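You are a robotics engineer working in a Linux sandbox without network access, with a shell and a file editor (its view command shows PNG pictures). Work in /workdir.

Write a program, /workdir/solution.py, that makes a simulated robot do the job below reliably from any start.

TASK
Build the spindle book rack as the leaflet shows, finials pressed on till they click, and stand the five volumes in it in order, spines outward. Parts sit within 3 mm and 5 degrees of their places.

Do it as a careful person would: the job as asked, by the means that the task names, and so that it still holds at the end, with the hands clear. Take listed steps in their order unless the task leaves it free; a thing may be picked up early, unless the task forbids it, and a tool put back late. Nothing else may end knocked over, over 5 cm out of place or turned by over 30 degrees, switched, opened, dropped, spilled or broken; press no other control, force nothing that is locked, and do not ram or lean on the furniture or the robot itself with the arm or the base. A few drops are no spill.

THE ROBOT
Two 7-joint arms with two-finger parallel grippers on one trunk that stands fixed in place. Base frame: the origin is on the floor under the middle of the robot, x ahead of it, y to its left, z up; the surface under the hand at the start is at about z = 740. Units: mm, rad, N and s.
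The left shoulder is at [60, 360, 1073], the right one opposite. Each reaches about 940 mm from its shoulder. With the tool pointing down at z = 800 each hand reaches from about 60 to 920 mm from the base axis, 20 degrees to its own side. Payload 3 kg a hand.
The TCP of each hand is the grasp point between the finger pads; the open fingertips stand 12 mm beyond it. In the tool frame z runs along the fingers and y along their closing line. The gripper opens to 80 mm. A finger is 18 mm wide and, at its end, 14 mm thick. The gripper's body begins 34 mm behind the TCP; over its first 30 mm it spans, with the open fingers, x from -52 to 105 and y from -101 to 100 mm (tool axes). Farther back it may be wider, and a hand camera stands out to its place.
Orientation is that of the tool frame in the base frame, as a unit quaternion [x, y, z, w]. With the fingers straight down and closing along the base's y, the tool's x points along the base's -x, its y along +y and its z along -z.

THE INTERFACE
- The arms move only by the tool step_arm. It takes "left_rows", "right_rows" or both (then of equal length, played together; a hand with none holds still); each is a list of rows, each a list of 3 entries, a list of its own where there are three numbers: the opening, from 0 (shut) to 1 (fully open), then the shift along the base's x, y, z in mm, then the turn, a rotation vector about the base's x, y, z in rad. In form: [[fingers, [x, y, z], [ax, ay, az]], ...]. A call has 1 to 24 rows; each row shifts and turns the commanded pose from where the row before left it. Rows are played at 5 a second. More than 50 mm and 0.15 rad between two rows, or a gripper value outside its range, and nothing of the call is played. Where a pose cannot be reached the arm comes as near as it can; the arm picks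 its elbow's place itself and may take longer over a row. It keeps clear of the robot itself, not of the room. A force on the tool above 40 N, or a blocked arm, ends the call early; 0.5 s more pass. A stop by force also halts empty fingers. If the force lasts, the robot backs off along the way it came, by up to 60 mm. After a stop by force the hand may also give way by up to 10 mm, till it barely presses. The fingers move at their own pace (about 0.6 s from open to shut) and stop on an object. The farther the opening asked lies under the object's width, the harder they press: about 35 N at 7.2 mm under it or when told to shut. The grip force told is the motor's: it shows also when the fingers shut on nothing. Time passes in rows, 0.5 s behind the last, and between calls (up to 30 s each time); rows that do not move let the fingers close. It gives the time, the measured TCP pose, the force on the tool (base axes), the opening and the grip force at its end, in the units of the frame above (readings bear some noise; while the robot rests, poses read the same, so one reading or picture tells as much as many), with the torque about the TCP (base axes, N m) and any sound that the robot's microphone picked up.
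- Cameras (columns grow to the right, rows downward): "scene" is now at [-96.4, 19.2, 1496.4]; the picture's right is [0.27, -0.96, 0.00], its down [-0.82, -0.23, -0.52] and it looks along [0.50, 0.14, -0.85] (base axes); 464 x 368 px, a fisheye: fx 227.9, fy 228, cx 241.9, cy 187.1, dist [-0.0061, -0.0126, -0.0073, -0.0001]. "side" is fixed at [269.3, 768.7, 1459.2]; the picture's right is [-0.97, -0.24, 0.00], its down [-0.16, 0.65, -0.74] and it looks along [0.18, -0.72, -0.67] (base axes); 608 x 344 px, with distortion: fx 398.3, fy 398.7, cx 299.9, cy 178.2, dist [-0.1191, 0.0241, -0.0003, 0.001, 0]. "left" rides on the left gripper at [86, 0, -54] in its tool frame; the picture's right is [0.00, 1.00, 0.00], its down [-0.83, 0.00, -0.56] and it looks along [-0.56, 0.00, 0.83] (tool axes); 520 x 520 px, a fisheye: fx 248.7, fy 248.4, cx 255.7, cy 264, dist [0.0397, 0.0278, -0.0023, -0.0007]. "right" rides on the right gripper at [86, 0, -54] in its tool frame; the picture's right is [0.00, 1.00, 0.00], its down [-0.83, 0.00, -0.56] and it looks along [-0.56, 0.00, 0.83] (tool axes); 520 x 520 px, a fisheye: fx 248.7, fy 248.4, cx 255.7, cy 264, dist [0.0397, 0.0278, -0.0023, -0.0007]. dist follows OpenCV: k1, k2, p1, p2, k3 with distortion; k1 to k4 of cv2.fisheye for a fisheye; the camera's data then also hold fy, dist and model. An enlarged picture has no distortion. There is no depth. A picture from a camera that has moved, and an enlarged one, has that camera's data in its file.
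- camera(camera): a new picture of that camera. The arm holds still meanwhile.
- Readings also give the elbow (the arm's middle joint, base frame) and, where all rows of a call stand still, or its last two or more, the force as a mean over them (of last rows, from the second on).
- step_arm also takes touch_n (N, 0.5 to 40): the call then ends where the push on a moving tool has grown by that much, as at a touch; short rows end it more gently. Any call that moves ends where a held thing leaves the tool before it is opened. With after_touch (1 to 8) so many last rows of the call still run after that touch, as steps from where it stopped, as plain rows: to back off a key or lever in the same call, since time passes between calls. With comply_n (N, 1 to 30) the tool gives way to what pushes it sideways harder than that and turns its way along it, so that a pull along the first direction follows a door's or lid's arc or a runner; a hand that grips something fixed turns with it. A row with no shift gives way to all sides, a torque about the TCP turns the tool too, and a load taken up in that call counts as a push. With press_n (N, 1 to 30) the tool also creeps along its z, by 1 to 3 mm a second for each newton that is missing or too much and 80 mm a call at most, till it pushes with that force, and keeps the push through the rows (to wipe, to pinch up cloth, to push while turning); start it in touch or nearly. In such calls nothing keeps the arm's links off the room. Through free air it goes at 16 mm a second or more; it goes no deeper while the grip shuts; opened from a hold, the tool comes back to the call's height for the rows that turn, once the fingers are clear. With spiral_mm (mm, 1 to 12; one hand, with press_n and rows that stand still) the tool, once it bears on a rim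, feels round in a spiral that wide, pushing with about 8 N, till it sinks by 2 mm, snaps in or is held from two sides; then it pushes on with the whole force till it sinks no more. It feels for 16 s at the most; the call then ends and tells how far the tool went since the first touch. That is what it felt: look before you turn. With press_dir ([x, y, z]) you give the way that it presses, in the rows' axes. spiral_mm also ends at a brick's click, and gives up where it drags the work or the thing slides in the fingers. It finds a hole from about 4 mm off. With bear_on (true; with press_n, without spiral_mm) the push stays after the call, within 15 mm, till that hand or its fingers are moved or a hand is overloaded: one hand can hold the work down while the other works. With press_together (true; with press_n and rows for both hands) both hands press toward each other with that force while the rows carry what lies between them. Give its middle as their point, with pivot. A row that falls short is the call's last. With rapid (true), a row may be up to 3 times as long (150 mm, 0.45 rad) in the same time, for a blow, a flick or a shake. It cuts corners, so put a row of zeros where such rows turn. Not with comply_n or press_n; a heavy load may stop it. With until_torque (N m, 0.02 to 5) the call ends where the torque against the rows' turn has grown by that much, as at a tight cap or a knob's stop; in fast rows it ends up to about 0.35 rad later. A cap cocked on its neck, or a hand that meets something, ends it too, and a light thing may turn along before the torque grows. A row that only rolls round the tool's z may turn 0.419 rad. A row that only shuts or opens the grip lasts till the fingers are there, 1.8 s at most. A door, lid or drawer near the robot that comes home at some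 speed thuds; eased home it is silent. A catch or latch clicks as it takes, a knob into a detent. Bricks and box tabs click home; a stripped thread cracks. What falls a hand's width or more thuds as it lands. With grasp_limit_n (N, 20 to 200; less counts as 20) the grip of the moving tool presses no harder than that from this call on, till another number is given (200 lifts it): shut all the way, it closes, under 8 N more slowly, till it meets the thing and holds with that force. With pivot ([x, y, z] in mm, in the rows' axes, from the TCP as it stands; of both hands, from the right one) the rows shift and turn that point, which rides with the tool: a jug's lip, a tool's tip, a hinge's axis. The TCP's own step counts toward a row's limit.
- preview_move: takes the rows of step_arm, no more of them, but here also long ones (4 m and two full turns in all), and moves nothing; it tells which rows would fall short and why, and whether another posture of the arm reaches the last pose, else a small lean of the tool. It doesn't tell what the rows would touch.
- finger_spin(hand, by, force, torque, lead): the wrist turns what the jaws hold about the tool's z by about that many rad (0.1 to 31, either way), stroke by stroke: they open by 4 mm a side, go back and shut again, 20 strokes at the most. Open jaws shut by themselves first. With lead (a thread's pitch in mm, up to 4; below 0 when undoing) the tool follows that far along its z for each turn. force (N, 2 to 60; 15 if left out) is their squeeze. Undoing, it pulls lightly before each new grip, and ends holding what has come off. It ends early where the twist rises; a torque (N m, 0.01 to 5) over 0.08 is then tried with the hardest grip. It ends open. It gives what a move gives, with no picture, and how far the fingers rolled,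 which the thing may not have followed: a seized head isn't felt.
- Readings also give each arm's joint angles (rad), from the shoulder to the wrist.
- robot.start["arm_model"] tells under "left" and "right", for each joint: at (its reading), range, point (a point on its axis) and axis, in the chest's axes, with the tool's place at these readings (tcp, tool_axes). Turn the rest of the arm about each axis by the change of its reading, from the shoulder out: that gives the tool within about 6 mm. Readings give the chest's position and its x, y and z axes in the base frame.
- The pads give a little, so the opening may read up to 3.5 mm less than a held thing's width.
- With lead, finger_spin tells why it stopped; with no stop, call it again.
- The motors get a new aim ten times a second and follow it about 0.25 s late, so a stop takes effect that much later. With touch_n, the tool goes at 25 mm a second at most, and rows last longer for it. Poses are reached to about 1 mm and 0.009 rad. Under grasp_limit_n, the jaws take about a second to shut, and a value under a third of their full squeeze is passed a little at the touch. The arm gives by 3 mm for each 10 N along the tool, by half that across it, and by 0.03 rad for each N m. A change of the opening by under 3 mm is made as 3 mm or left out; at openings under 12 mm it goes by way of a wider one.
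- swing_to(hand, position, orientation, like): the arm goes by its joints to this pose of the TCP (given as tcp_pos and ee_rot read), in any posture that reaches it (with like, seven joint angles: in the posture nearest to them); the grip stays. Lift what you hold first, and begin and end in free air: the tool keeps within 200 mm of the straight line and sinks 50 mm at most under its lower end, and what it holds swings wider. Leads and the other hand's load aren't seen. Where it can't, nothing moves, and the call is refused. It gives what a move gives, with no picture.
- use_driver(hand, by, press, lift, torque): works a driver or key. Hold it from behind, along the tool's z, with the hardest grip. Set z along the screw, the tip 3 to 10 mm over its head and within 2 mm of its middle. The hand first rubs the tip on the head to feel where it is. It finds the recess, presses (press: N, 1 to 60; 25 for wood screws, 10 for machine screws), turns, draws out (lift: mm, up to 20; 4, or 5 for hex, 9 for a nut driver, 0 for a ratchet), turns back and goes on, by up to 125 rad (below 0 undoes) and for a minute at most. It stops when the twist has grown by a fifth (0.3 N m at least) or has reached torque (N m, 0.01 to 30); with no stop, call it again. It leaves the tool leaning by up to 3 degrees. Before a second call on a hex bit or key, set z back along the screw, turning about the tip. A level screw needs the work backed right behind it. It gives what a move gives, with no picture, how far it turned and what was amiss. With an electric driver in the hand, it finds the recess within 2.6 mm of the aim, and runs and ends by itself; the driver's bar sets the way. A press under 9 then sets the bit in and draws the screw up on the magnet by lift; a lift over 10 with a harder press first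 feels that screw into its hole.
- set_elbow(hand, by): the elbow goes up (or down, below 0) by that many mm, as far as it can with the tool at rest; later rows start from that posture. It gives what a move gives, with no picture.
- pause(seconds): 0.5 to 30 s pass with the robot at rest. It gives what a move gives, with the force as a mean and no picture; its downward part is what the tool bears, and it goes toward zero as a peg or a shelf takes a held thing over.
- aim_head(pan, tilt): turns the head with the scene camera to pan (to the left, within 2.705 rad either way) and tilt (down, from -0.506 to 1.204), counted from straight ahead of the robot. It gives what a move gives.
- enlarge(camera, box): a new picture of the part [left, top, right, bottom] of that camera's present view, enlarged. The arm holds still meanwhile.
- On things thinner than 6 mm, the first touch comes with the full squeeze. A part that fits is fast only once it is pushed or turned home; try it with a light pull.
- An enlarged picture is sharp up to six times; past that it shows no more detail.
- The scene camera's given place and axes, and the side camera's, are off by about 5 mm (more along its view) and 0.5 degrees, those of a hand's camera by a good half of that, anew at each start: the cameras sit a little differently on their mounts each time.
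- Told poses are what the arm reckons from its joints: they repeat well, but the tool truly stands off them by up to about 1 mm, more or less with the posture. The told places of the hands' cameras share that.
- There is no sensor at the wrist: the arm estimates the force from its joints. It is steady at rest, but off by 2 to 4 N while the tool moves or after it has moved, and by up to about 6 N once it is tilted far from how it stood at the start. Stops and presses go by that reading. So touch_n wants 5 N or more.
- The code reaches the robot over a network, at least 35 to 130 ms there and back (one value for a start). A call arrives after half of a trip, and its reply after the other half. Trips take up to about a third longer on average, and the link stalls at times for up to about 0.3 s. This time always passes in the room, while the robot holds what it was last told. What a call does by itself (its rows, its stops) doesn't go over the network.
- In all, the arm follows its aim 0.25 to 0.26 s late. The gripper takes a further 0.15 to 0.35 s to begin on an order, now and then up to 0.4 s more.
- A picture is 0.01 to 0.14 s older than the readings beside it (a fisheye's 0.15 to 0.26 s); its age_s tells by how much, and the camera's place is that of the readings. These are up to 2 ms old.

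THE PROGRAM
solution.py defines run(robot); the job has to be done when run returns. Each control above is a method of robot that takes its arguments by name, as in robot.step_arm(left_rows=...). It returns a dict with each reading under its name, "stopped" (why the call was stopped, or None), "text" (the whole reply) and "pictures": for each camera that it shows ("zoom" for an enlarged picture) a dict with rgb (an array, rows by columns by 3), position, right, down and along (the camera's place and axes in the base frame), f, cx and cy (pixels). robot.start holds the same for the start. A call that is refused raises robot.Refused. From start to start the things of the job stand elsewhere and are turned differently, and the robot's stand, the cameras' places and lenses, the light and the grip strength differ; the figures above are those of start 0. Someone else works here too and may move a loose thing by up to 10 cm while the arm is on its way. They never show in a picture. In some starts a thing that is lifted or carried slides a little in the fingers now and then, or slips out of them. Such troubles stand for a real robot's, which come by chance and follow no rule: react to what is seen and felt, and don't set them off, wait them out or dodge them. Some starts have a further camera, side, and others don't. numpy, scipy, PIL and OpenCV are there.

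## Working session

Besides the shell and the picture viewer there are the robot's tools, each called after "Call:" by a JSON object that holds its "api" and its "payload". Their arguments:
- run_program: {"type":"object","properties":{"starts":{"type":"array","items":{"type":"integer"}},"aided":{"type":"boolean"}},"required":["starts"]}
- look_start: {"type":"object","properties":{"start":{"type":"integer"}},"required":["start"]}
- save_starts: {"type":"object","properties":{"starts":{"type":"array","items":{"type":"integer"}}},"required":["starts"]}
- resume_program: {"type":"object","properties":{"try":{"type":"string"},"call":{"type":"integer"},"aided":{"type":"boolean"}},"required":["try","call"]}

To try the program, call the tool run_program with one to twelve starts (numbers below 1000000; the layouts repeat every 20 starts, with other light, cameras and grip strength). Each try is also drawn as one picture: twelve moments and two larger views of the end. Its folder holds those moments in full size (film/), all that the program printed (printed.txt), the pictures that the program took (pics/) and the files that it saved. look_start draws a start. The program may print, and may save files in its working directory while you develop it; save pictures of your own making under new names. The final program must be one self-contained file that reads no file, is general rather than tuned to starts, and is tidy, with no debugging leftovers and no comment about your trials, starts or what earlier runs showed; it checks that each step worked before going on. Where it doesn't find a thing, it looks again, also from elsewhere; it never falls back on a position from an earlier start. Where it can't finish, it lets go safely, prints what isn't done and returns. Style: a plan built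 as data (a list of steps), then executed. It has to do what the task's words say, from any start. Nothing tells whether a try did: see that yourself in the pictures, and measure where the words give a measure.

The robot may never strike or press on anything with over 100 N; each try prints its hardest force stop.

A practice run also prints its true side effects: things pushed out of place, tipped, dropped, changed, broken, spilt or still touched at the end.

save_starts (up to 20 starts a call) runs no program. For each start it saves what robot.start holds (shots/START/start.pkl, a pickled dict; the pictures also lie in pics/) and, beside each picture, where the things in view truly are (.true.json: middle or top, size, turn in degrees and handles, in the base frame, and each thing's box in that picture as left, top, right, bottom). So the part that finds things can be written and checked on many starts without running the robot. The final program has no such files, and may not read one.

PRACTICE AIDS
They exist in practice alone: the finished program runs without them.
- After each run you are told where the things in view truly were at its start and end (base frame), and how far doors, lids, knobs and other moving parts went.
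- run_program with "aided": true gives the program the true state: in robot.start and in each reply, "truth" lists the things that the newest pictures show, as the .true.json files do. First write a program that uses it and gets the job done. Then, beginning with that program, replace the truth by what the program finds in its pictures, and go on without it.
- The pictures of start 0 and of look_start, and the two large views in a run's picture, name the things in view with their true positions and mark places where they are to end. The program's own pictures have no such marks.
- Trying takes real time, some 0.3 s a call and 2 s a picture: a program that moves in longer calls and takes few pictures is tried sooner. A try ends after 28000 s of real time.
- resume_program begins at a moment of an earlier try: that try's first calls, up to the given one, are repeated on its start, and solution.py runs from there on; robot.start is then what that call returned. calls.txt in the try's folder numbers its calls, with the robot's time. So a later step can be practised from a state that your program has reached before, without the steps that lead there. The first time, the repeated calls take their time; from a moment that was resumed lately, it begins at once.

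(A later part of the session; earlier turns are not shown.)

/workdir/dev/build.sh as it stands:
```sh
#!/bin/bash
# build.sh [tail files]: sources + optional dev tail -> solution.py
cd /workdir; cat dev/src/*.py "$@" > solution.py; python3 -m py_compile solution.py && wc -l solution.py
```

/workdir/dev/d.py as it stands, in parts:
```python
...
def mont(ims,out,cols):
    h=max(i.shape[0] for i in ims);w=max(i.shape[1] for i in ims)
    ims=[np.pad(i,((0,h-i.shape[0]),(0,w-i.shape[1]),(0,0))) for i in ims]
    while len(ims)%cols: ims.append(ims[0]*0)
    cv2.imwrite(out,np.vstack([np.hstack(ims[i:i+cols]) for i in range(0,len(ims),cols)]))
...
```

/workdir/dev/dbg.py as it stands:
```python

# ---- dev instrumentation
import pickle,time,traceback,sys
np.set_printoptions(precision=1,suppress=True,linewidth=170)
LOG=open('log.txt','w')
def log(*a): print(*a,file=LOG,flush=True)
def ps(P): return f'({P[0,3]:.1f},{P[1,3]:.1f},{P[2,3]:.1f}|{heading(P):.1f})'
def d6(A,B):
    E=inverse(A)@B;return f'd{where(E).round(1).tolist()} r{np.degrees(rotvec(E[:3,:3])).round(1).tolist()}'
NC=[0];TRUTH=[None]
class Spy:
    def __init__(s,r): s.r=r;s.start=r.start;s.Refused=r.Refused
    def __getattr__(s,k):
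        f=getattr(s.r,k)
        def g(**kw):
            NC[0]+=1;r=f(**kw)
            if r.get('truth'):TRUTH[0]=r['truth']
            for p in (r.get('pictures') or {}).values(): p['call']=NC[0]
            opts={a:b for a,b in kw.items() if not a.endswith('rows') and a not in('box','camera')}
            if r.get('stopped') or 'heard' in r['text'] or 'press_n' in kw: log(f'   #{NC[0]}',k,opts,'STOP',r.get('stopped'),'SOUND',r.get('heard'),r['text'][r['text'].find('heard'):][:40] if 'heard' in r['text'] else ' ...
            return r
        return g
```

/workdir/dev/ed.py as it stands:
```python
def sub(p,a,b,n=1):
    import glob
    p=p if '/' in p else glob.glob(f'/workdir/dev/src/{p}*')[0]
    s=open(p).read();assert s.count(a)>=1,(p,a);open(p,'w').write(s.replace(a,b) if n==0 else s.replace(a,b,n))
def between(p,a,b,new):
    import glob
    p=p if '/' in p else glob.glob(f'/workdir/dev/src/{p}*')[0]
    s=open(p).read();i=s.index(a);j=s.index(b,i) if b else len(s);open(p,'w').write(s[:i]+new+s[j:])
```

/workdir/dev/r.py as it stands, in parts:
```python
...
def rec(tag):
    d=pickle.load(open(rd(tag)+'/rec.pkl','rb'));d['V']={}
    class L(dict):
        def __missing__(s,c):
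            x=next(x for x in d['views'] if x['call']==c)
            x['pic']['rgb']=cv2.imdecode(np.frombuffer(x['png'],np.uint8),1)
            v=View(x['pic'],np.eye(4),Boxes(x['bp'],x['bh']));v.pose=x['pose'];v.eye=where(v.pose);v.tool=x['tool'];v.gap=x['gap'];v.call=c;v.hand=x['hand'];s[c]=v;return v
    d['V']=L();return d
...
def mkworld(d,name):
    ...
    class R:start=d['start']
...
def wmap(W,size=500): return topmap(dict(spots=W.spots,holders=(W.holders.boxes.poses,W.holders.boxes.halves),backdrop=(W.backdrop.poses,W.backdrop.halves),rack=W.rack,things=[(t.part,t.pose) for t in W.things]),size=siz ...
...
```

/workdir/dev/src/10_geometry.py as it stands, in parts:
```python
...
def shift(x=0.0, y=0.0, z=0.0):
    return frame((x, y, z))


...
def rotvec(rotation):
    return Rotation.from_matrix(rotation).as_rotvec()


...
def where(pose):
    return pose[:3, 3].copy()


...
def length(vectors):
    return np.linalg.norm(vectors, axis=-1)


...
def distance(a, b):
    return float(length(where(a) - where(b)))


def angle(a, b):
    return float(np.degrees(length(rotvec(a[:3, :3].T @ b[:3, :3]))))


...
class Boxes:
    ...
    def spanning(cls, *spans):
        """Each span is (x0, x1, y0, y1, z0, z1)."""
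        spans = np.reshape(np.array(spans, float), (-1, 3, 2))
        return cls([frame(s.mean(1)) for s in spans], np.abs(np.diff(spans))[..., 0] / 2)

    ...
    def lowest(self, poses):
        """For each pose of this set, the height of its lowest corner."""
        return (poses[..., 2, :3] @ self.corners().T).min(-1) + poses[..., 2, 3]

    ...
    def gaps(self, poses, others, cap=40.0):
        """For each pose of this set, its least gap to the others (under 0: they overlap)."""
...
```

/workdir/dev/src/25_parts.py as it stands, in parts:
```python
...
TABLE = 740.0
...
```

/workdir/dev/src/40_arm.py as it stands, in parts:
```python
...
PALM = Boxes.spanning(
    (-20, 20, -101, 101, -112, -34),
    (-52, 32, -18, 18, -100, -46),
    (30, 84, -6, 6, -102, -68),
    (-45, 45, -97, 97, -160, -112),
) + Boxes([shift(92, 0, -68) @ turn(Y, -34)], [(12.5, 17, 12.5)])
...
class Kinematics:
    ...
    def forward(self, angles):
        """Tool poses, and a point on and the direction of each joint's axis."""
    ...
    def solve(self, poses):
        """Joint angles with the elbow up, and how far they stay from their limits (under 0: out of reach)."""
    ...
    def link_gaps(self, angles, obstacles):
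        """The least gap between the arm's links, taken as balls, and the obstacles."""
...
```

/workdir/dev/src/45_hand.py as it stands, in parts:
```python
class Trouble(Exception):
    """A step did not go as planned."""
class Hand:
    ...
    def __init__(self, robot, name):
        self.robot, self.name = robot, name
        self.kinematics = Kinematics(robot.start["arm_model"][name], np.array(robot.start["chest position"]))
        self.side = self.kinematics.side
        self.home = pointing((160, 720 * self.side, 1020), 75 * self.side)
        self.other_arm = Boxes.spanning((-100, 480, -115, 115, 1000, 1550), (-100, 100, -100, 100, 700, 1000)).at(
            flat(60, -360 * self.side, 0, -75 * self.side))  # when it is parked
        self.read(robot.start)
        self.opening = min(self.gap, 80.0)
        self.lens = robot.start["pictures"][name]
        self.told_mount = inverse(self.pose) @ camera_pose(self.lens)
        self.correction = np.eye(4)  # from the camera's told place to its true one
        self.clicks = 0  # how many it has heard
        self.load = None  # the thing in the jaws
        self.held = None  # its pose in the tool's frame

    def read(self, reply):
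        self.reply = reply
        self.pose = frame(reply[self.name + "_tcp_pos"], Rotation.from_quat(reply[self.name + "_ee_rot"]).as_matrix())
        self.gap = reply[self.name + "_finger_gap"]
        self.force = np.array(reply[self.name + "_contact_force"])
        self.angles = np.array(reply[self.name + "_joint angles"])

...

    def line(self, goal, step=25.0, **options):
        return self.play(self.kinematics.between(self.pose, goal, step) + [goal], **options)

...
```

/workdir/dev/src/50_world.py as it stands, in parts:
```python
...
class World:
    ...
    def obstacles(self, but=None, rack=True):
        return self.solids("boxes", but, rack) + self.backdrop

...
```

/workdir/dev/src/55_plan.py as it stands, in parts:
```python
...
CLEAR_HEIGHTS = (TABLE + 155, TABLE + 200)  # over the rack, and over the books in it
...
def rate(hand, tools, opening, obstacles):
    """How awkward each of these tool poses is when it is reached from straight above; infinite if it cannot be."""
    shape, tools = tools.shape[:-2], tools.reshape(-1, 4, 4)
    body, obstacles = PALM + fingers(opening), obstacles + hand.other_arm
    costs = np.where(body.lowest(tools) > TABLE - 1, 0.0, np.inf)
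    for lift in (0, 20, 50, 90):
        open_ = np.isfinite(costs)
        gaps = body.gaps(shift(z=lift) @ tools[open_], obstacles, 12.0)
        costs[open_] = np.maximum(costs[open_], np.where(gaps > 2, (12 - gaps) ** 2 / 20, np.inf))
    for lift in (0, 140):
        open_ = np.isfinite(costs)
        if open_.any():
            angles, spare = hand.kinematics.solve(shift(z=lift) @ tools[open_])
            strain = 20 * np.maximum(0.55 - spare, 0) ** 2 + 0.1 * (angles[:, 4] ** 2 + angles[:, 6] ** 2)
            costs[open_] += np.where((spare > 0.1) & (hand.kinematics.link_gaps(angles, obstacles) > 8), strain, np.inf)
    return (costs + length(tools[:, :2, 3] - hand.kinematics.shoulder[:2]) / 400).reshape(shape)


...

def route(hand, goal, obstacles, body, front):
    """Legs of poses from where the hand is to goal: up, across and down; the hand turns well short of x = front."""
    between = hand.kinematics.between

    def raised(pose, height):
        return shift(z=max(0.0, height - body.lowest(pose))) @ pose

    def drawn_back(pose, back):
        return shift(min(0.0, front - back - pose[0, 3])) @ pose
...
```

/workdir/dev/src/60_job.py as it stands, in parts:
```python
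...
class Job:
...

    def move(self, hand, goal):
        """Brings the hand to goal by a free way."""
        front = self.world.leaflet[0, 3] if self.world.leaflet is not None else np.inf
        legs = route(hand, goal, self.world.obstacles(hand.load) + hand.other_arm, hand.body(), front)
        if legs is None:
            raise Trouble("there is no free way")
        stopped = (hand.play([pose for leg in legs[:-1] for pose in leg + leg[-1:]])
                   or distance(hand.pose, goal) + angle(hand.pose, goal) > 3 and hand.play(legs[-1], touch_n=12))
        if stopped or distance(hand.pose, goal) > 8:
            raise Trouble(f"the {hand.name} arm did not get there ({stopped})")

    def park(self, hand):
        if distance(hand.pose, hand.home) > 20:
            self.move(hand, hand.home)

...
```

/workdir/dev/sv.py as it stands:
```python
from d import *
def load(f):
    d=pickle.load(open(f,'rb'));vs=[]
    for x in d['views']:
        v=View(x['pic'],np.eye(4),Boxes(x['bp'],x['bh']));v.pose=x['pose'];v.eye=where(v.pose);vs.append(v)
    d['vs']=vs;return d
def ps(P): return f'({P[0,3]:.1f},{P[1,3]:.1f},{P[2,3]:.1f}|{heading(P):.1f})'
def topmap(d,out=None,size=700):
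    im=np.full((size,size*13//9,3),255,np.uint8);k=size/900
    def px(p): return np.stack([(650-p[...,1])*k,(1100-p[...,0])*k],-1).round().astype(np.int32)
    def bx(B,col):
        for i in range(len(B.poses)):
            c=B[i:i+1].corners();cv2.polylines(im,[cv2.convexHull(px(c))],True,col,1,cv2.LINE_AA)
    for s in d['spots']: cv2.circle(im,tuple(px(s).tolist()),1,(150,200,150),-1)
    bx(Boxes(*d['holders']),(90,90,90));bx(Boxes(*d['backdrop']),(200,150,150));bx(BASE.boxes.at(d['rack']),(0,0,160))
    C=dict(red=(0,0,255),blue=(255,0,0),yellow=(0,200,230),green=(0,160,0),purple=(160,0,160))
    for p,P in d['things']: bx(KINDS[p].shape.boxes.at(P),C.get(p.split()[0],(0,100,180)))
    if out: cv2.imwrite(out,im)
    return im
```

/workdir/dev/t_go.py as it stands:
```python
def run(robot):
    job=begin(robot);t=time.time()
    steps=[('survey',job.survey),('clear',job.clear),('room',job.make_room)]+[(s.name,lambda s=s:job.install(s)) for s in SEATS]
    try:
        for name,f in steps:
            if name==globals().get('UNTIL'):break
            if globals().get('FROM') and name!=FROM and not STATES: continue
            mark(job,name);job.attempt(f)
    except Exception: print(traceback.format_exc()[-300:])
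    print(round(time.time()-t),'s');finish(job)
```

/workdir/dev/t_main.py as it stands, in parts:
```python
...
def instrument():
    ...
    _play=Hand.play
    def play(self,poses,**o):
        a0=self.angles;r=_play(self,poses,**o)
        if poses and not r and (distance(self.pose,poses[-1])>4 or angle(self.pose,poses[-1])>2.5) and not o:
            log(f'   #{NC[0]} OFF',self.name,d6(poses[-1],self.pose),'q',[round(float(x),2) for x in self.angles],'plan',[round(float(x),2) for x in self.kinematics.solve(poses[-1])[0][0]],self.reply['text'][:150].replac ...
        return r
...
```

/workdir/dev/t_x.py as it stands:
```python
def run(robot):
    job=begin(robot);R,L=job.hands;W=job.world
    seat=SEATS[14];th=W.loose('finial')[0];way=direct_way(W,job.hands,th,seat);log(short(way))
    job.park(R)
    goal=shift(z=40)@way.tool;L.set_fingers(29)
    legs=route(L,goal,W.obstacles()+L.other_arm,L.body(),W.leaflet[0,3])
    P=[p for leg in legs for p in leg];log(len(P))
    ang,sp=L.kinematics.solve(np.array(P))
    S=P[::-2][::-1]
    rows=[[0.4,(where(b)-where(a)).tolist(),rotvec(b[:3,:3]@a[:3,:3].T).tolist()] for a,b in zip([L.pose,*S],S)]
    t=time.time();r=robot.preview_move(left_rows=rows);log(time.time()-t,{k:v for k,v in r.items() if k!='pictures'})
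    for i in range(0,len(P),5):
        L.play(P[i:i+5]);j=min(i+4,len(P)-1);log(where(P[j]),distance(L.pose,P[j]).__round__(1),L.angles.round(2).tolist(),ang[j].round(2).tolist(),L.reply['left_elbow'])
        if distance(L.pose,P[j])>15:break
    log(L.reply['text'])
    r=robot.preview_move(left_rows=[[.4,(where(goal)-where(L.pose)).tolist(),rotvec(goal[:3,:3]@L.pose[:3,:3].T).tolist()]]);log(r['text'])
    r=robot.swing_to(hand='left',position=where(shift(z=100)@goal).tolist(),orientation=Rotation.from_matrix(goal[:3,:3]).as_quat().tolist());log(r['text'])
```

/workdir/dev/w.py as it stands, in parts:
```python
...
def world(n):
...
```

Call:
{"api": "resume_program", "payload": {"try": "029_start44", "call": 451}}

```text
start 44: the program crashed; ended at 756 s after 4 calls; force stops 0; side effects: none; picture: runs/032_start44/film.png
truly, at the start (base frame, mm): rack base middle [531.0, 10.0, 757.0], turned -86.0 degrees; spindle middle [597.0, -169.0, 796.0], turned -6.0 degrees; spindle middle [592.0, -219.0, 796.0], turned -6.0 degrees; spindle middle [587.0, -268.0, 796.0], turned -6.0 degrees; spindle middle [582.0, -318.0, 796.0], turned -6.0 degrees; long rail middle [408.0, 46.0, 747.0], turned -85.0 degrees; short rail middle [321.0, 140.0, 747.0], turned 169.0 degrees; short rail middle [302.0, -346.0, 747.0], turned -7.0 degrees; divider middle [459.0, -204.0, 784.0], turned -90.0 degrees; divider middle [459.0, -252.0, 784.0], turned -90.0 degrees; divider middle [459.0, -300.0, 784.0], turned -90.0 degrees; divider middle [459.0, -348.0, 784.0], turned -90.0 degrees; red volume middle [557.0, 336.0, 817.0], turned -89.0 degrees; blue volume middle [424.0, 234.0, 817.0], turned -89.0 degrees; yellow volume middle [559.0, 270.0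, 817.0], turned -89.0 degrees; green volume middle [561.0, 204.0, 817.0], turned -89.0 degrees
truly, at the end (base frame, mm): rack base middle [508.0, 9.0, 757.0], turned -86.0 degrees; spindle middle [459.0, -97.0, 808.0], turned 19.0 degrees; spindle middle [445.0, 106.0, 808.0], turned 34.0 degrees; spindle middle [571.0, -89.0, 808.0], turned 19.0 degrees; spindle middle [557.0, 114.0, 808.0], turned 34.0 degrees; long rail middle [564.0, 13.0, 839.0], turned -86.0 degrees; short rail middle [502.0, 110.0, 839.0], turned -86.0 degrees; short rail middle [515.0, -93.0, 839.0], turned -86.0 degrees; divider middle [495.0, 68.0, 796.0], turned -86.0 degrees; divider middle [498.0, 28.0, 796.0], turned -86.0 degrees; divider middle [501.0, -11.0, 796.0], turned -86.0 degrees; divider middle [503.0, -51.0, 796.0], turned -86.0 degrees; red volume middle [557.0, 336.0, 817.0], turned -89.0 degrees; blue volume middle [424.0, 234.0, 817.0], turned -89.0 degrees; yellow volume middle [559.0, 270.0, 817.0], turned -89.0 degrees; green volume middle [561.0, 204.0, 817.0], turned -89.0 degrees
Traceback (most recent call last):
  File "solution.py", line 1844, in run
    t=time.time();r=robot.preview_move(left_rows=rows);log(time.time()-t,{k:v for k,v in r.items() if k!='pictures'})
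                    ~~~~~~~~~~~~~~~~~~^^^^^^^^^^^^^^^^
Refused: the rows must be a list of 1 to 24 entries
```

```bash
cd /workdir; cat runs/032*/log.txt | cut -c1-1200
```

```text
Way[left c8.3 [372.0, -404.0, 755.0] yaw-210 lean[0.0, 42.0] rel0.0]
50
```

```bash
cd /workdir; sed -i 's/S=P\[::-2\]\[::-1\]/S=P[::-3][::-1]/' dev/t_x.py; dev/build.sh dev/dbg.py dev/t_main.py dev/resume.py dev/t_x.py
```

```text
1850 solution.py
```

Call:
{"api": "resume_program", "payload": {"try": "029_start44", "call": 451, "aided": true}}

```text
start 44: the program crashed; ended at 769 s after 15 calls; force stops 0; side effects: none; picture: runs/033_start44/film.png
truly, at the start (base frame, mm): rack base middle [531.0, 10.0, 757.0], turned -86.0 degrees; spindle middle [597.0, -169.0, 796.0], turned -6.0 degrees; spindle middle [592.0, -219.0, 796.0], turned -6.0 degrees; spindle middle [587.0, -268.0, 796.0], turned -6.0 degrees; spindle middle [582.0, -318.0, 796.0], turned -6.0 degrees; long rail middle [408.0, 46.0, 747.0], turned -85.0 degrees; short rail middle [321.0, 140.0, 747.0], turned 169.0 degrees; short rail middle [302.0, -346.0, 747.0], turned -7.0 degrees; divider middle [459.0, -204.0, 784.0], turned -90.0 degrees; divider middle [459.0, -252.0, 784.0], turned -90.0 degrees; divider middle [459.0, -300.0, 784.0], turned -90.0 degrees; divider middle [459.0, -348.0, 784.0], turned -90.0 degrees; red volume middle [557.0, 336.0, 817.0], turned -89.0 degrees; blue volume middle [424.0, 234.0, 817.0], turned -89.0 degrees; yellow volume middle [559.0, 270.0, 817.0], turned -89.0 degrees; green volume middle [561.0, 204.0, 817.0], turned -89.0 degrees
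truly, at the end (base frame, mm): rack base middle [508.0, 9.0, 757.0], turned -86.0 degrees; spindle middle [459.0, -97.0, 808.0], turned 19.0 degrees; spindle middle [445.0, 106.0, 808.0], turned 34.0 degrees; spindle middle [571.0, -89.0, 808.0], turned 19.0 degrees; spindle middle [557.0, 114.0, 808.0], turned 34.0 degrees; long rail middle [564.0, 13.0, 839.0], turned -86.0 degrees; short rail middle [502.0, 110.0, 839.0], turned -86.0 degrees; short rail middle [515.0, -93.0, 839.0], turned -86.0 degrees; divider middle [495.0, 68.0, 796.0], turned -86.0 degrees; divider middle [498.0, 28.0, 796.0], turned -86.0 degrees; divider middle [501.0, -11.0, 796.0], turned -86.0 degrees; divider middle [503.0, -51.0, 796.0], turned -86.0 degrees; red volume middle [557.0, 336.0, 817.0], turned -89.0 degrees; blue volume middle [424.0, 234.0, 817.0], turned -89.0 degrees; yellow volume middle [559.0, 270.0, 817.0], turned -89.0 degrees; green volume middle [561.0, 204.0, 817.0], turned -89.0 degrees
Traceback (most recent call last):
  File "solution.py", line 1850, in run
    r=robot.swing_to(hand='left',position=where(shift(z=100)@goal).tolist(),orientation=Rotation.from_matrix(goal[:3,:3]).as_quat().tolist());log(r['text'])
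Refused: it found no way there; nothing moved
```

```bash
cd /workdir; cat runs/033*/log.txt | cut -c1-1200
```

```text
Way[left c8.3 [372.0, -404.0, 755.0] yaw-210 lean[0.0, 42.0] rel0.0]
50
0.7065119743347168 {'stopped': None, 'text': 'left hand would fall short: row 14, 15, 16, 17 (row 14: the arm would meet the other arm; short by 26.0 mm and 0.07 rad; another posture of the arm reaches the last pose)', 'left hand would fall short': 'row 14, 15, 16, 17 (row 14: the arm would meet the other arm; short by 26.0 mm and 0.07 rad; another posture of the arm reaches the last pose)', 'truth': [{'name': 'rack base', 'centre': [508.0, 9.0, 757.0], 'size': [248.0, 156.0, 34.0], 'yaw': -86.0, 'tilt': 0, 'foot_top_z': [740.0, 774.0]}, {'name': 'spindle', 'centre': [459.0, -97.0, 808.0], 'size': [18.0, 18.0, 96.0], 'yaw': 19.0, 'tilt': 0, 'foot_top_z': [760.0, 856.0]}, {'name': 'spindle', 'centre': [445.0, 106.0, 808.0], 'size': [18.0, 18.0, 96.0], 'yaw': 34.0, 'tilt': 0, 'foot_top_z': [760.0, 856.0]}, {'name': 'spindle', 'centre': [571.0, -89.0, 808.0], 'size': [18.0, 18.0, 96.0], 'yaw': 19.0, 'tilt': 0, 'foot_top_z': [760.0, 856.0]}, {'name': 'spindle', 'centre': [557.0, 114.0, 808.0], 'size': [18.0, 18.0, 96.0], 'yaw': 34.0, 'tilt': 0, 'foot_top_z': [760.0, 856.0]}, {'name': 'long rail', 'centre': [564.0, 13.0, 839.0], 'size': [221.0, 18.0, 14.0], 'yaw': -86.0, 'tilt': 0, 'foo
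[234.4 673.9 996.7] 0.7 [-0.68, -0.48, -0.39, 2.72, -0.23, 0.94, 0.06] [-1.06, -0.45, 0.0, 2.73, -0.01, 0.92, -0.11] [-21.9, 334.1, 1388.0]
[328.2 571.9 981.3] 0.1 [-0.4, -0.44, -0.26, 2.73, -0.18, 0.99, -0.18] [-0.65, -0.43, 0.0, 2.74, -0.05, 0.97, -0.28] [-6.0, 354.0, 1393.1]
[374.5 454.7 974.9] 0.7 [-0.15, -0.43, -0.1, 2.74, -0.17, 1.03, -0.4] [-0.24, -0.42, 0.0, 2.74, -0.13, 1.03, -0.43] [4.0, 359.8, 1395.0]
[380.4 338.5 971.3] 0.6 [0.09, -0.41, 0.08, 2.74, -0.2, 1.07, -0.59] [0.16, -0.41, 0.01, 2.74, -0.23, 1.07, -0.57] [10.1, 357.9, 1396.1]
[354.6 229.4 966.8] 0.3 [0.32, -0.4, 0.26, 2.75, -0.26, 1.05, -0.77] [0.56, -0.39, 0.01, 2.74, -0.36, 1.08, -0.69] [4.8, 356.1, 1395.0]
[300.  129.9 950.7] 0.5 [0.53, -0.37, 0.44, 2.77, -0.37, 0.96, -0.9] [0.95, -0.33, 0.01, 2.76, -0.53, 1.02, -0.77] [3.9, 351.9, 1395.1]
[334.1 -39.8 929.8] 0.7 [0.54, 0.09, 0.59, 2.4, -0.88, 0.89, -0.92] [1.13, 0.08, -0.0, 2.4, -0.83, 0.86, -0.95] [120.9, 269.8, 1381.0]
[ 372.2 -263.3  917. ] 0.5 [0.72, 0.61, 0.55, 1.79, -1.31, 0.88, -1.23] [1.22, 0.54, -0.04, 1.82, -1.01, 0.67, -1.33] [210.9, 169.1, 1291.2]
   #463 OFF left d[-23.2, -97.4, -54.6] r[11.0, -2.5, -12.7] q [0.75, 0.68, 0.54, 1.7, -1.34, 0.87, -1.29] plan [1.26, 0.91, -0.07, 1.31, -0.92, 0.51, -1.7] time_s: 768.9 left_tcp_pos: [373.6, -292.6, 915.7] left_ee_rot: [0.935, -0.107, 0.337, 0.039] left_contact_force: [0.8, 0.4, 1.5] left_ft_torque: [-0.
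[ 371.8 -403.8  890.9] 114.0 [0.75, 0.68, 0.54, 1.7, -1.34, 0.87, -1.29] [1.26, 0.91, -0.07, 1.31, -0.92, 0.51, -1.7] [214.9, 155.9, 1275.0]
time_s: 768.9
left_tcp_pos: [373.6, -292.6, 915.7]
left_ee_rot: [0.935, -0.107, 0.337, 0.039]
left_contact_force: [0.8, 0.4, 1.5]
left_ft_torque: [-0.16, 0.09, -0.08]
left_finger_gap: 28.6
left_finger_force: 0.1
left_joint angles: [0.754, 0.677, 0.543, 1.7, -1.342, 0.871, -1.288]
left_elbow: [214.9, 155.9, 1275.0]
left hand out of reach, approached as far as the arm can: row 1 (row 1: the arm would meet the other arm; short by 18.0 mm and 0.052 rad)
right_tcp_pos: [160.0, -719.9, 1020.3]
right_ee_rot: [0.608, 0.794, 0.001, -0.003]
right_contact_force: [-0.2, -0.9, 3.1]
right_ft_torque: [0.02, -0.09, 0.1]
right_finger_gap: 25.5
right_finger_force: 0.0
right_joint angles: [-0.892, -0.511, -0.405, 2.679, -0.239, 0.958, 0.199]
right_elbow: [-21.1, -312.1, 1385.8]
left joints allow a turn about the tool's z of: [2.269, -3.316]
chest position: [-0.2, -0.1, 1073.0]
chest axes: [[1.0, 0.0, 0.0], [0.0, 1.0, 0.0001], [0.0, -0.0001, 1.0]]
head pan, tilt: [-0.255, 0.827]
left hand would fall short: row 1 (row 1: the arm would meet the other arm; short by 164.0 mm and 0.297 rad; another posture of the arm reaches the last pose)
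```

```bash
cd /workdir/dev; python3 -c "
from r import *
d=rec('029');W,(R,L)=mkworld(d,'end')
q=np.array([[0.754, 0.677, 0.543, 1.7, -1.342, 0.871, -1.288],[1.26, 0.91, -0.07, 1.31, -0.92, 0.51, -1.7],[0.72, 0.61, 0.55, 1.79, -1.31, 0.88, -1.23]])
K=L.kinematics
print(K.link_gaps(q,L.other_arm));t,p,a=K.forward(q);print(p.round());print(t[:,:3,3])
print(PALM.gaps(t,L.other_arm,400))
t,p,a=R.kinematics.forward(np.array([[-0.892, -0.511, -0.405, 2.679, -0.239, 0.958, 0.199]]));print(p.round())
"; ls ../runs/033*/film
```

```text
[26.02 17.21 31.68]
[[[  60.  360. 1073.]
  [  60.  360. 1073.]
  [ 204.  224. 1319.]
  [ 215.  156. 1275.]
  [ 282. -184. 1090.]
  [ 282. -184. 1090.]
  [ 311. -278.  992.]]

 [[  60.  360. 1073.]
  [  60.  360. 1073.]
  [ 136.  122. 1267.]
  [ 157.   76. 1202.]
  [ 289. -255. 1036.]
  [ 289. -255. 1036.]
  [ 315. -370.  965.]]

 [[  60.  360. 1073.]
  [  60.  360. 1073.]
  [ 196.  241. 1332.]
  [ 211.  170. 1292.]
  [ 281. -164. 1097.]
  [ 281. -164. 1097.]
  [ 311. -253.  996.]]]
[[ 372.65 -292.34  915.2 ]
 [ 373.29 -404.    890.88]
 [ 373.13 -263.35  918.25]]
[38 19 49]
[[[  60. -360. 1073.]
  [  60. -360. 1073.]
  [ -37. -240. 1349.]
  [ -21. -312. 1386.]
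  [ 121. -642. 1228.]
  [ 121. -642. 1228.]
  [ 160. -720. 1121.]]]
00_747s.png
01_747s.png
02_747s.png
03_747s.png
04_747s.png
05_747s.png
06_769s.png
07_769s.png
08_769s.png
09_769s.png
10_769s.png
11_769s.png
```

```bash
cd /workdir/dev; cat sv.py | head -30; python3 -c "
from w import *
from r import wmap
ims=[]
for n in range(20):
    W,h=world(n);im=wmap(W,400);cv2.putText(im,str(n),(5,20),0,.7,(0,0,255),2);ims.append(im)
mont(ims,'/workdir/tmp/o.png',4);print(ims[0].shape)
"
```

```text
from d import *
def load(f):
    d=pickle.load(open(f,'rb'));vs=[]
    for x in d['views']:
        v=View(x['pic'],np.eye(4),Boxes(x['bp'],x['bh']));v.pose=x['pose'];v.eye=where(v.pose);vs.append(v)
    d['vs']=vs;return d
def ps(P): return f'({P[0,3]:.1f},{P[1,3]:.1f},{P[2,3]:.1f}|{heading(P):.1f})'
def topmap(d,out=None,size=700):
    im=np.full((size,size*13//9,3),255,np.uint8);k=size/900
    def px(p): return np.stack([(650-p[...,1])*k,(1100-p[...,0])*k],-1).round().astype(np.int32)
    def bx(B,col):
        for i in range(len(B.poses)):
            c=B[i:i+1].corners();cv2.polylines(im,[cv2.convexHull(px(c))],True,col,1,cv2.LINE_AA)
    for s in d['spots']: cv2.circle(im,tuple(px(s).tolist()),1,(150,200,150),-1)
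    bx(Boxes(*d['holders']),(90,90,90));bx(Boxes(*d['backdrop']),(200,150,150));bx(BASE.boxes.at(d['rack']),(0,0,160))
    C=dict(red=(0,0,255),blue=(255,0,0),yellow=(0,200,230),green=(0,160,0),purple=(160,0,160))
    for p,P in d['things']: bx(KINDS[p].shape.boxes.at(P),C.get(p.split()[0],(0,100,180)))
    if out: cv2.imwrite(out,im)
    return im
(400, 577, 3)
```

View /workdir/tmp/o.png

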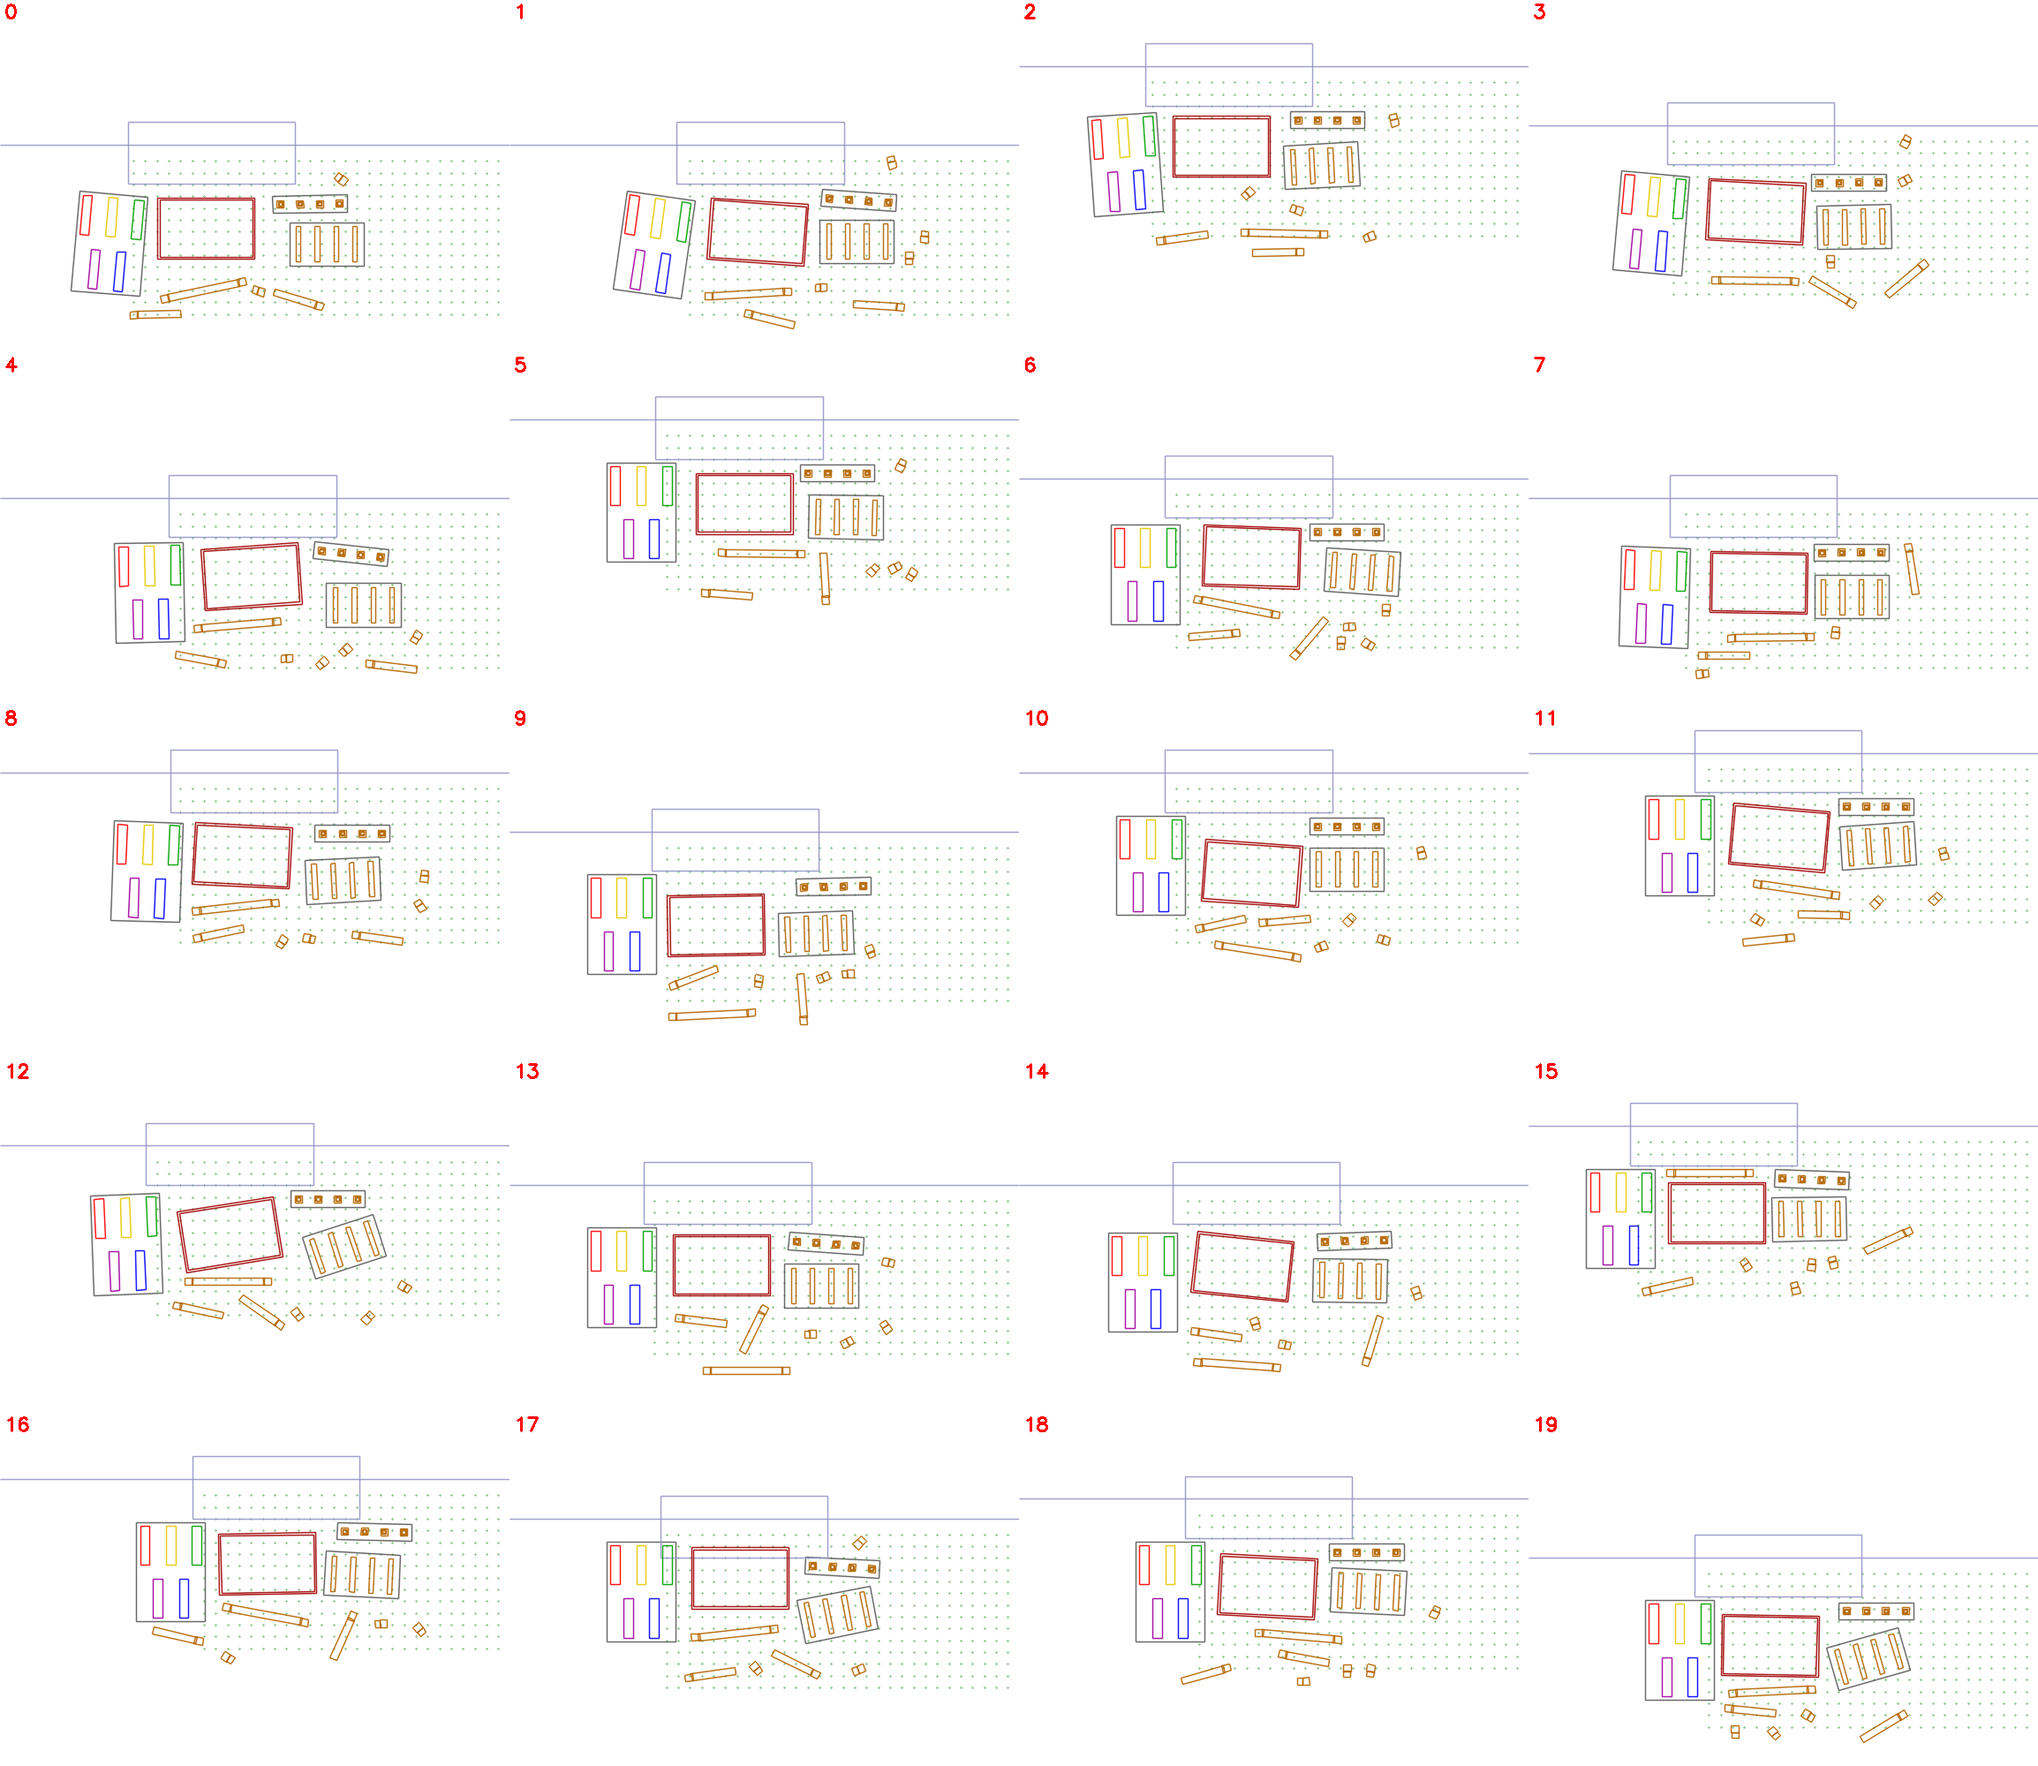

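```bash
cd /workdir/dev; cp -r src ../tmp/src_bak1; cat > /tmp/e.py <<'E'
from ed import *
# ---- hand
sub('45','''Boxes.spanning((-100, 480, -115, 115, 1000, 1550), (-100, 100, -100, 100, 700, 1000))''','''Boxes.spanning((-130, 480, -145, 145, 950, 1550), (-100, 100, -100, 100, 700, 1000))''')
sub('45','''        self.load = None  # the thing in the jaws
''','''        self.setbacks = []  # tool poses at which it came to grief, each with how much to shun it
        self.load = None  # the thing in the jaws
''')
between('45','    def play(self','    def line(self','''    def rows(self, poses):
        """The rows that lead through these poses, counted from where the tool truly is."""
        return {self.name + "_rows": [
            [self.opening / 80, (where(b) - where(a)).tolist(), rotvec(b[:3, :3] @ a[:3, :3].T).tolist()]
            for a, b in zip([self.pose, *poses], poses)]}

    def reaches(self, poses):
        """Whether the robot itself expects to get through these poses."""
        some = poses[::-(len(poses) // 24 + 1)][::-1]
        return "fall short" not in self.robot.preview_move(**self.rows(some))["text"]

    def play(self, poses, **options):
        """Goes through the poses, one a row. Gives the reason for a stop, if there was one."""
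        for first in range(0, len(poses), 24):
            some = poses[first:first + 24]
            self.read(self.robot.step_arm(**self.rows(some), **options))
            self.clicks += any(sound in str(self.reply.get("heard")) for sound in ("snap", "click"))
            if self.reply["stopped"]:
                return self.reply["stopped"]
            if "out of reach" in self.reply["text"] and distance(self.pose, some[-1]) + angle(self.pose, some[-1]) > 4:
                self.give_up(poses[-1], f"the {self.name} arm does not reach that far")
        return None

    def give_up(self, pose, reason, cost=np.inf):
        self.setbacks.append((pose, cost))
        raise Trouble(reason)

''')
# ---- plan
sub('55','''    costs = np.where(body.lowest(tools) > TABLE - 1, 0.0, np.inf)
''','''    costs = np.where(body.lowest(tools) > TABLE - 1, 0.0, np.inf)
    for pose, cost in hand.setbacks:
        alike = (tools[:, :3, :3] * pose[:3, :3]).sum((1, 2)) > 1 + 2 * np.cos(np.radians(20 if cost == np.inf else 10))
        costs[alike & (length(tools[:, :2, 3] - pose[:2, 3]) < (50 if cost == np.inf else 10))] += cost
''')
sub('55','''        costs[open_] = np.maximum(costs[open_], np.where(gaps > 2, (12 - gaps) ** 2 / 20, np.inf))
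    for lift''','''        costs[open_] = np.maximum(costs[open_], np.where(gaps > 2, (12 - gaps) ** 2 / 20, np.inf))
    for lift''')
between('55','def route(',None,'''def routes(hand, goal, obstacles, front):
    """Ways from where the hand is to goal, as legs of poses: up, across and down, turning well short of x = front."""
    between, body = hand.kinematics.between, hand.body()

    def raised(pose, height):
        return shift(z=max(0.0, height - body.lowest(pose))) @ pose

    def drawn_back(pose, back):
        return shift(min(0.0, front - back - pose[0, 3])) @ pose

    def free(legs, margins):
        poses = np.array([pose for leg in legs for pose in leg])
        if any((body.gaps(np.array(leg), obstacles) < margin).any() for leg, margin in zip(legs, margins)):
            return False
        angles, spare = hand.kinematics.solve(poses)
        return spare.min() > 0.02 and hand.kinematics.link_gaps(angles, obstacles).min() > 0

    start = hand.pose
    tight = min(10.0, body.gaps(np.array([start, goal]), obstacles).min() - 1)
    legs = [between(start, goal, 15)]
    if distance(start, goal) < 70 and angle(start, goal) < 25 and free(legs, [tight]):
        yield legs
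    for margin, back, height in itertools.product((20, 6), (-1000, 130, 200, 270), CLEAR_HEIGHTS):
        over = [raised(start, height), raised(goal, height)]
        stops = [over[0], drawn_back(over[0], back), drawn_back(over[1], back), over[1]]
        across = [raised(pose, height) for a, b in zip(stops, stops[1:]) for pose in between(a, b, 35)]
        legs = [between(start, over[0], 25), across, between(over[1], goal, 20)]
        if free(legs, [min(tight, 0), min(margin, body.gaps(np.array(over), obstacles).min() - 1), min(tight, 0)]):
            yield legs


''')
between('60','    def move(self','    def park(','''    def move(self, hand, goal):
        """Brings the hand to goal by a free way."""
        front = self.world.leaflet[0, 3] if self.world.leaflet is not None else np.inf
        for legs in routes(hand, goal, self.world.obstacles(hand.load) + hand.other_arm, front):
            if len(legs) == 1 or hand.reaches(sum(legs, [])):
                break
        else:
            hand.give_up(goal, f"the {hand.name} hand finds no free way")
        stopped = (hand.play([pose for leg in legs[:-1] for pose in leg + leg[-1:]])
                   or distance(hand.pose, goal) + angle(hand.pose, goal) > 3 and hand.line(goal, 20, touch_n=12))
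        if stopped:
            hand.give_up(goal, f"the {hand.name} hand was stopped on its way", 5)

''')
sub('/workdir/dev/t_go.py','','')
E
PYTHONPATH=. python3 /tmp/e.py; cd ..; dev/build.sh dev/dbg.py dev/t_main.py dev/resume.py dev/t_go.py
```

```text
1864 solution.py
```

Call:
{"api": "resume_program", "payload": {"try": "029_start44", "call": 451, "aided": true}}

```text
start 44: the program ran to its end; ended at 1058 s after 213 calls; force stops 0; side effects: none; picture: runs/034_start44/film.png
truly, at the start (base frame, mm): rack base middle [531.0, 10.0, 757.0], turned -86.0 degrees; spindle middle [597.0, -169.0, 796.0], turned -6.0 degrees; spindle middle [592.0, -219.0, 796.0], turned -6.0 degrees; spindle middle [587.0, -268.0, 796.0], turned -6.0 degrees; spindle middle [582.0, -318.0, 796.0], turned -6.0 degrees; long rail middle [408.0, 46.0, 747.0], turned -85.0 degrees; short rail middle [321.0, 140.0, 747.0], turned 169.0 degrees; short rail middle [302.0, -346.0, 747.0], turned -7.0 degrees; divider middle [459.0, -204.0, 784.0], turned -90.0 degrees; divider middle [459.0, -252.0, 784.0], turned -90.0 degrees; divider middle [459.0, -300.0, 784.0], turned -90.0 degrees; divider middle [459.0, -348.0, 784.0], turned -90.0 degrees; red volume middle [557.0, 336.0, 817.0], turned -89.0 degrees; blue volume middle [424.0, 234.0, 817.0], turned -89.0 degrees; yellow volume middle [559.0, 270.0, 817.0], turned -89.0 degrees; green volume middle [561.0, 204.0, 817.0], turned -89.0 degrees
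truly, at the end (base frame, mm): rack base middle [508.0, 9.0, 757.0], turned -86.0 degrees; spindle middle [459.0, -97.0, 808.0], turned 19.0 degrees; spindle middle [445.0, 106.0, 808.0], turned 34.0 degrees; spindle middle [571.0, -89.0, 808.0], turned 19.0 degrees; spindle middle [557.0, 114.0, 808.0], turned 34.0 degrees; long rail middle [564.0, 13.0, 839.0], turned -86.0 degrees; short rail middle [502.0, 111.0, 839.0], turned -86.0 degrees; short rail middle [515.0, -93.0, 839.0], turned -86.0 degrees; divider middle [495.0, 68.0, 796.0], turned -86.0 degrees; divider middle [498.0, 28.0, 796.0], turned -86.0 degrees; divider middle [501.0, -11.0, 796.0], turned -86.0 degrees; divider middle [503.0, -51.0, 796.0], turned -86.0 degrees; red volume middle [494.0, 87.0, 845.0], turned -86.0 degrees; blue volume middle [497.0, 47.0, 845.0], turned -86.0 degrees; yellow volume middle [504.0, 7.0, 845.0], turned -86.0 degrees; green volume middle [502.0, -31.0, 845.0], turned -86.0 degrees
155 s
```

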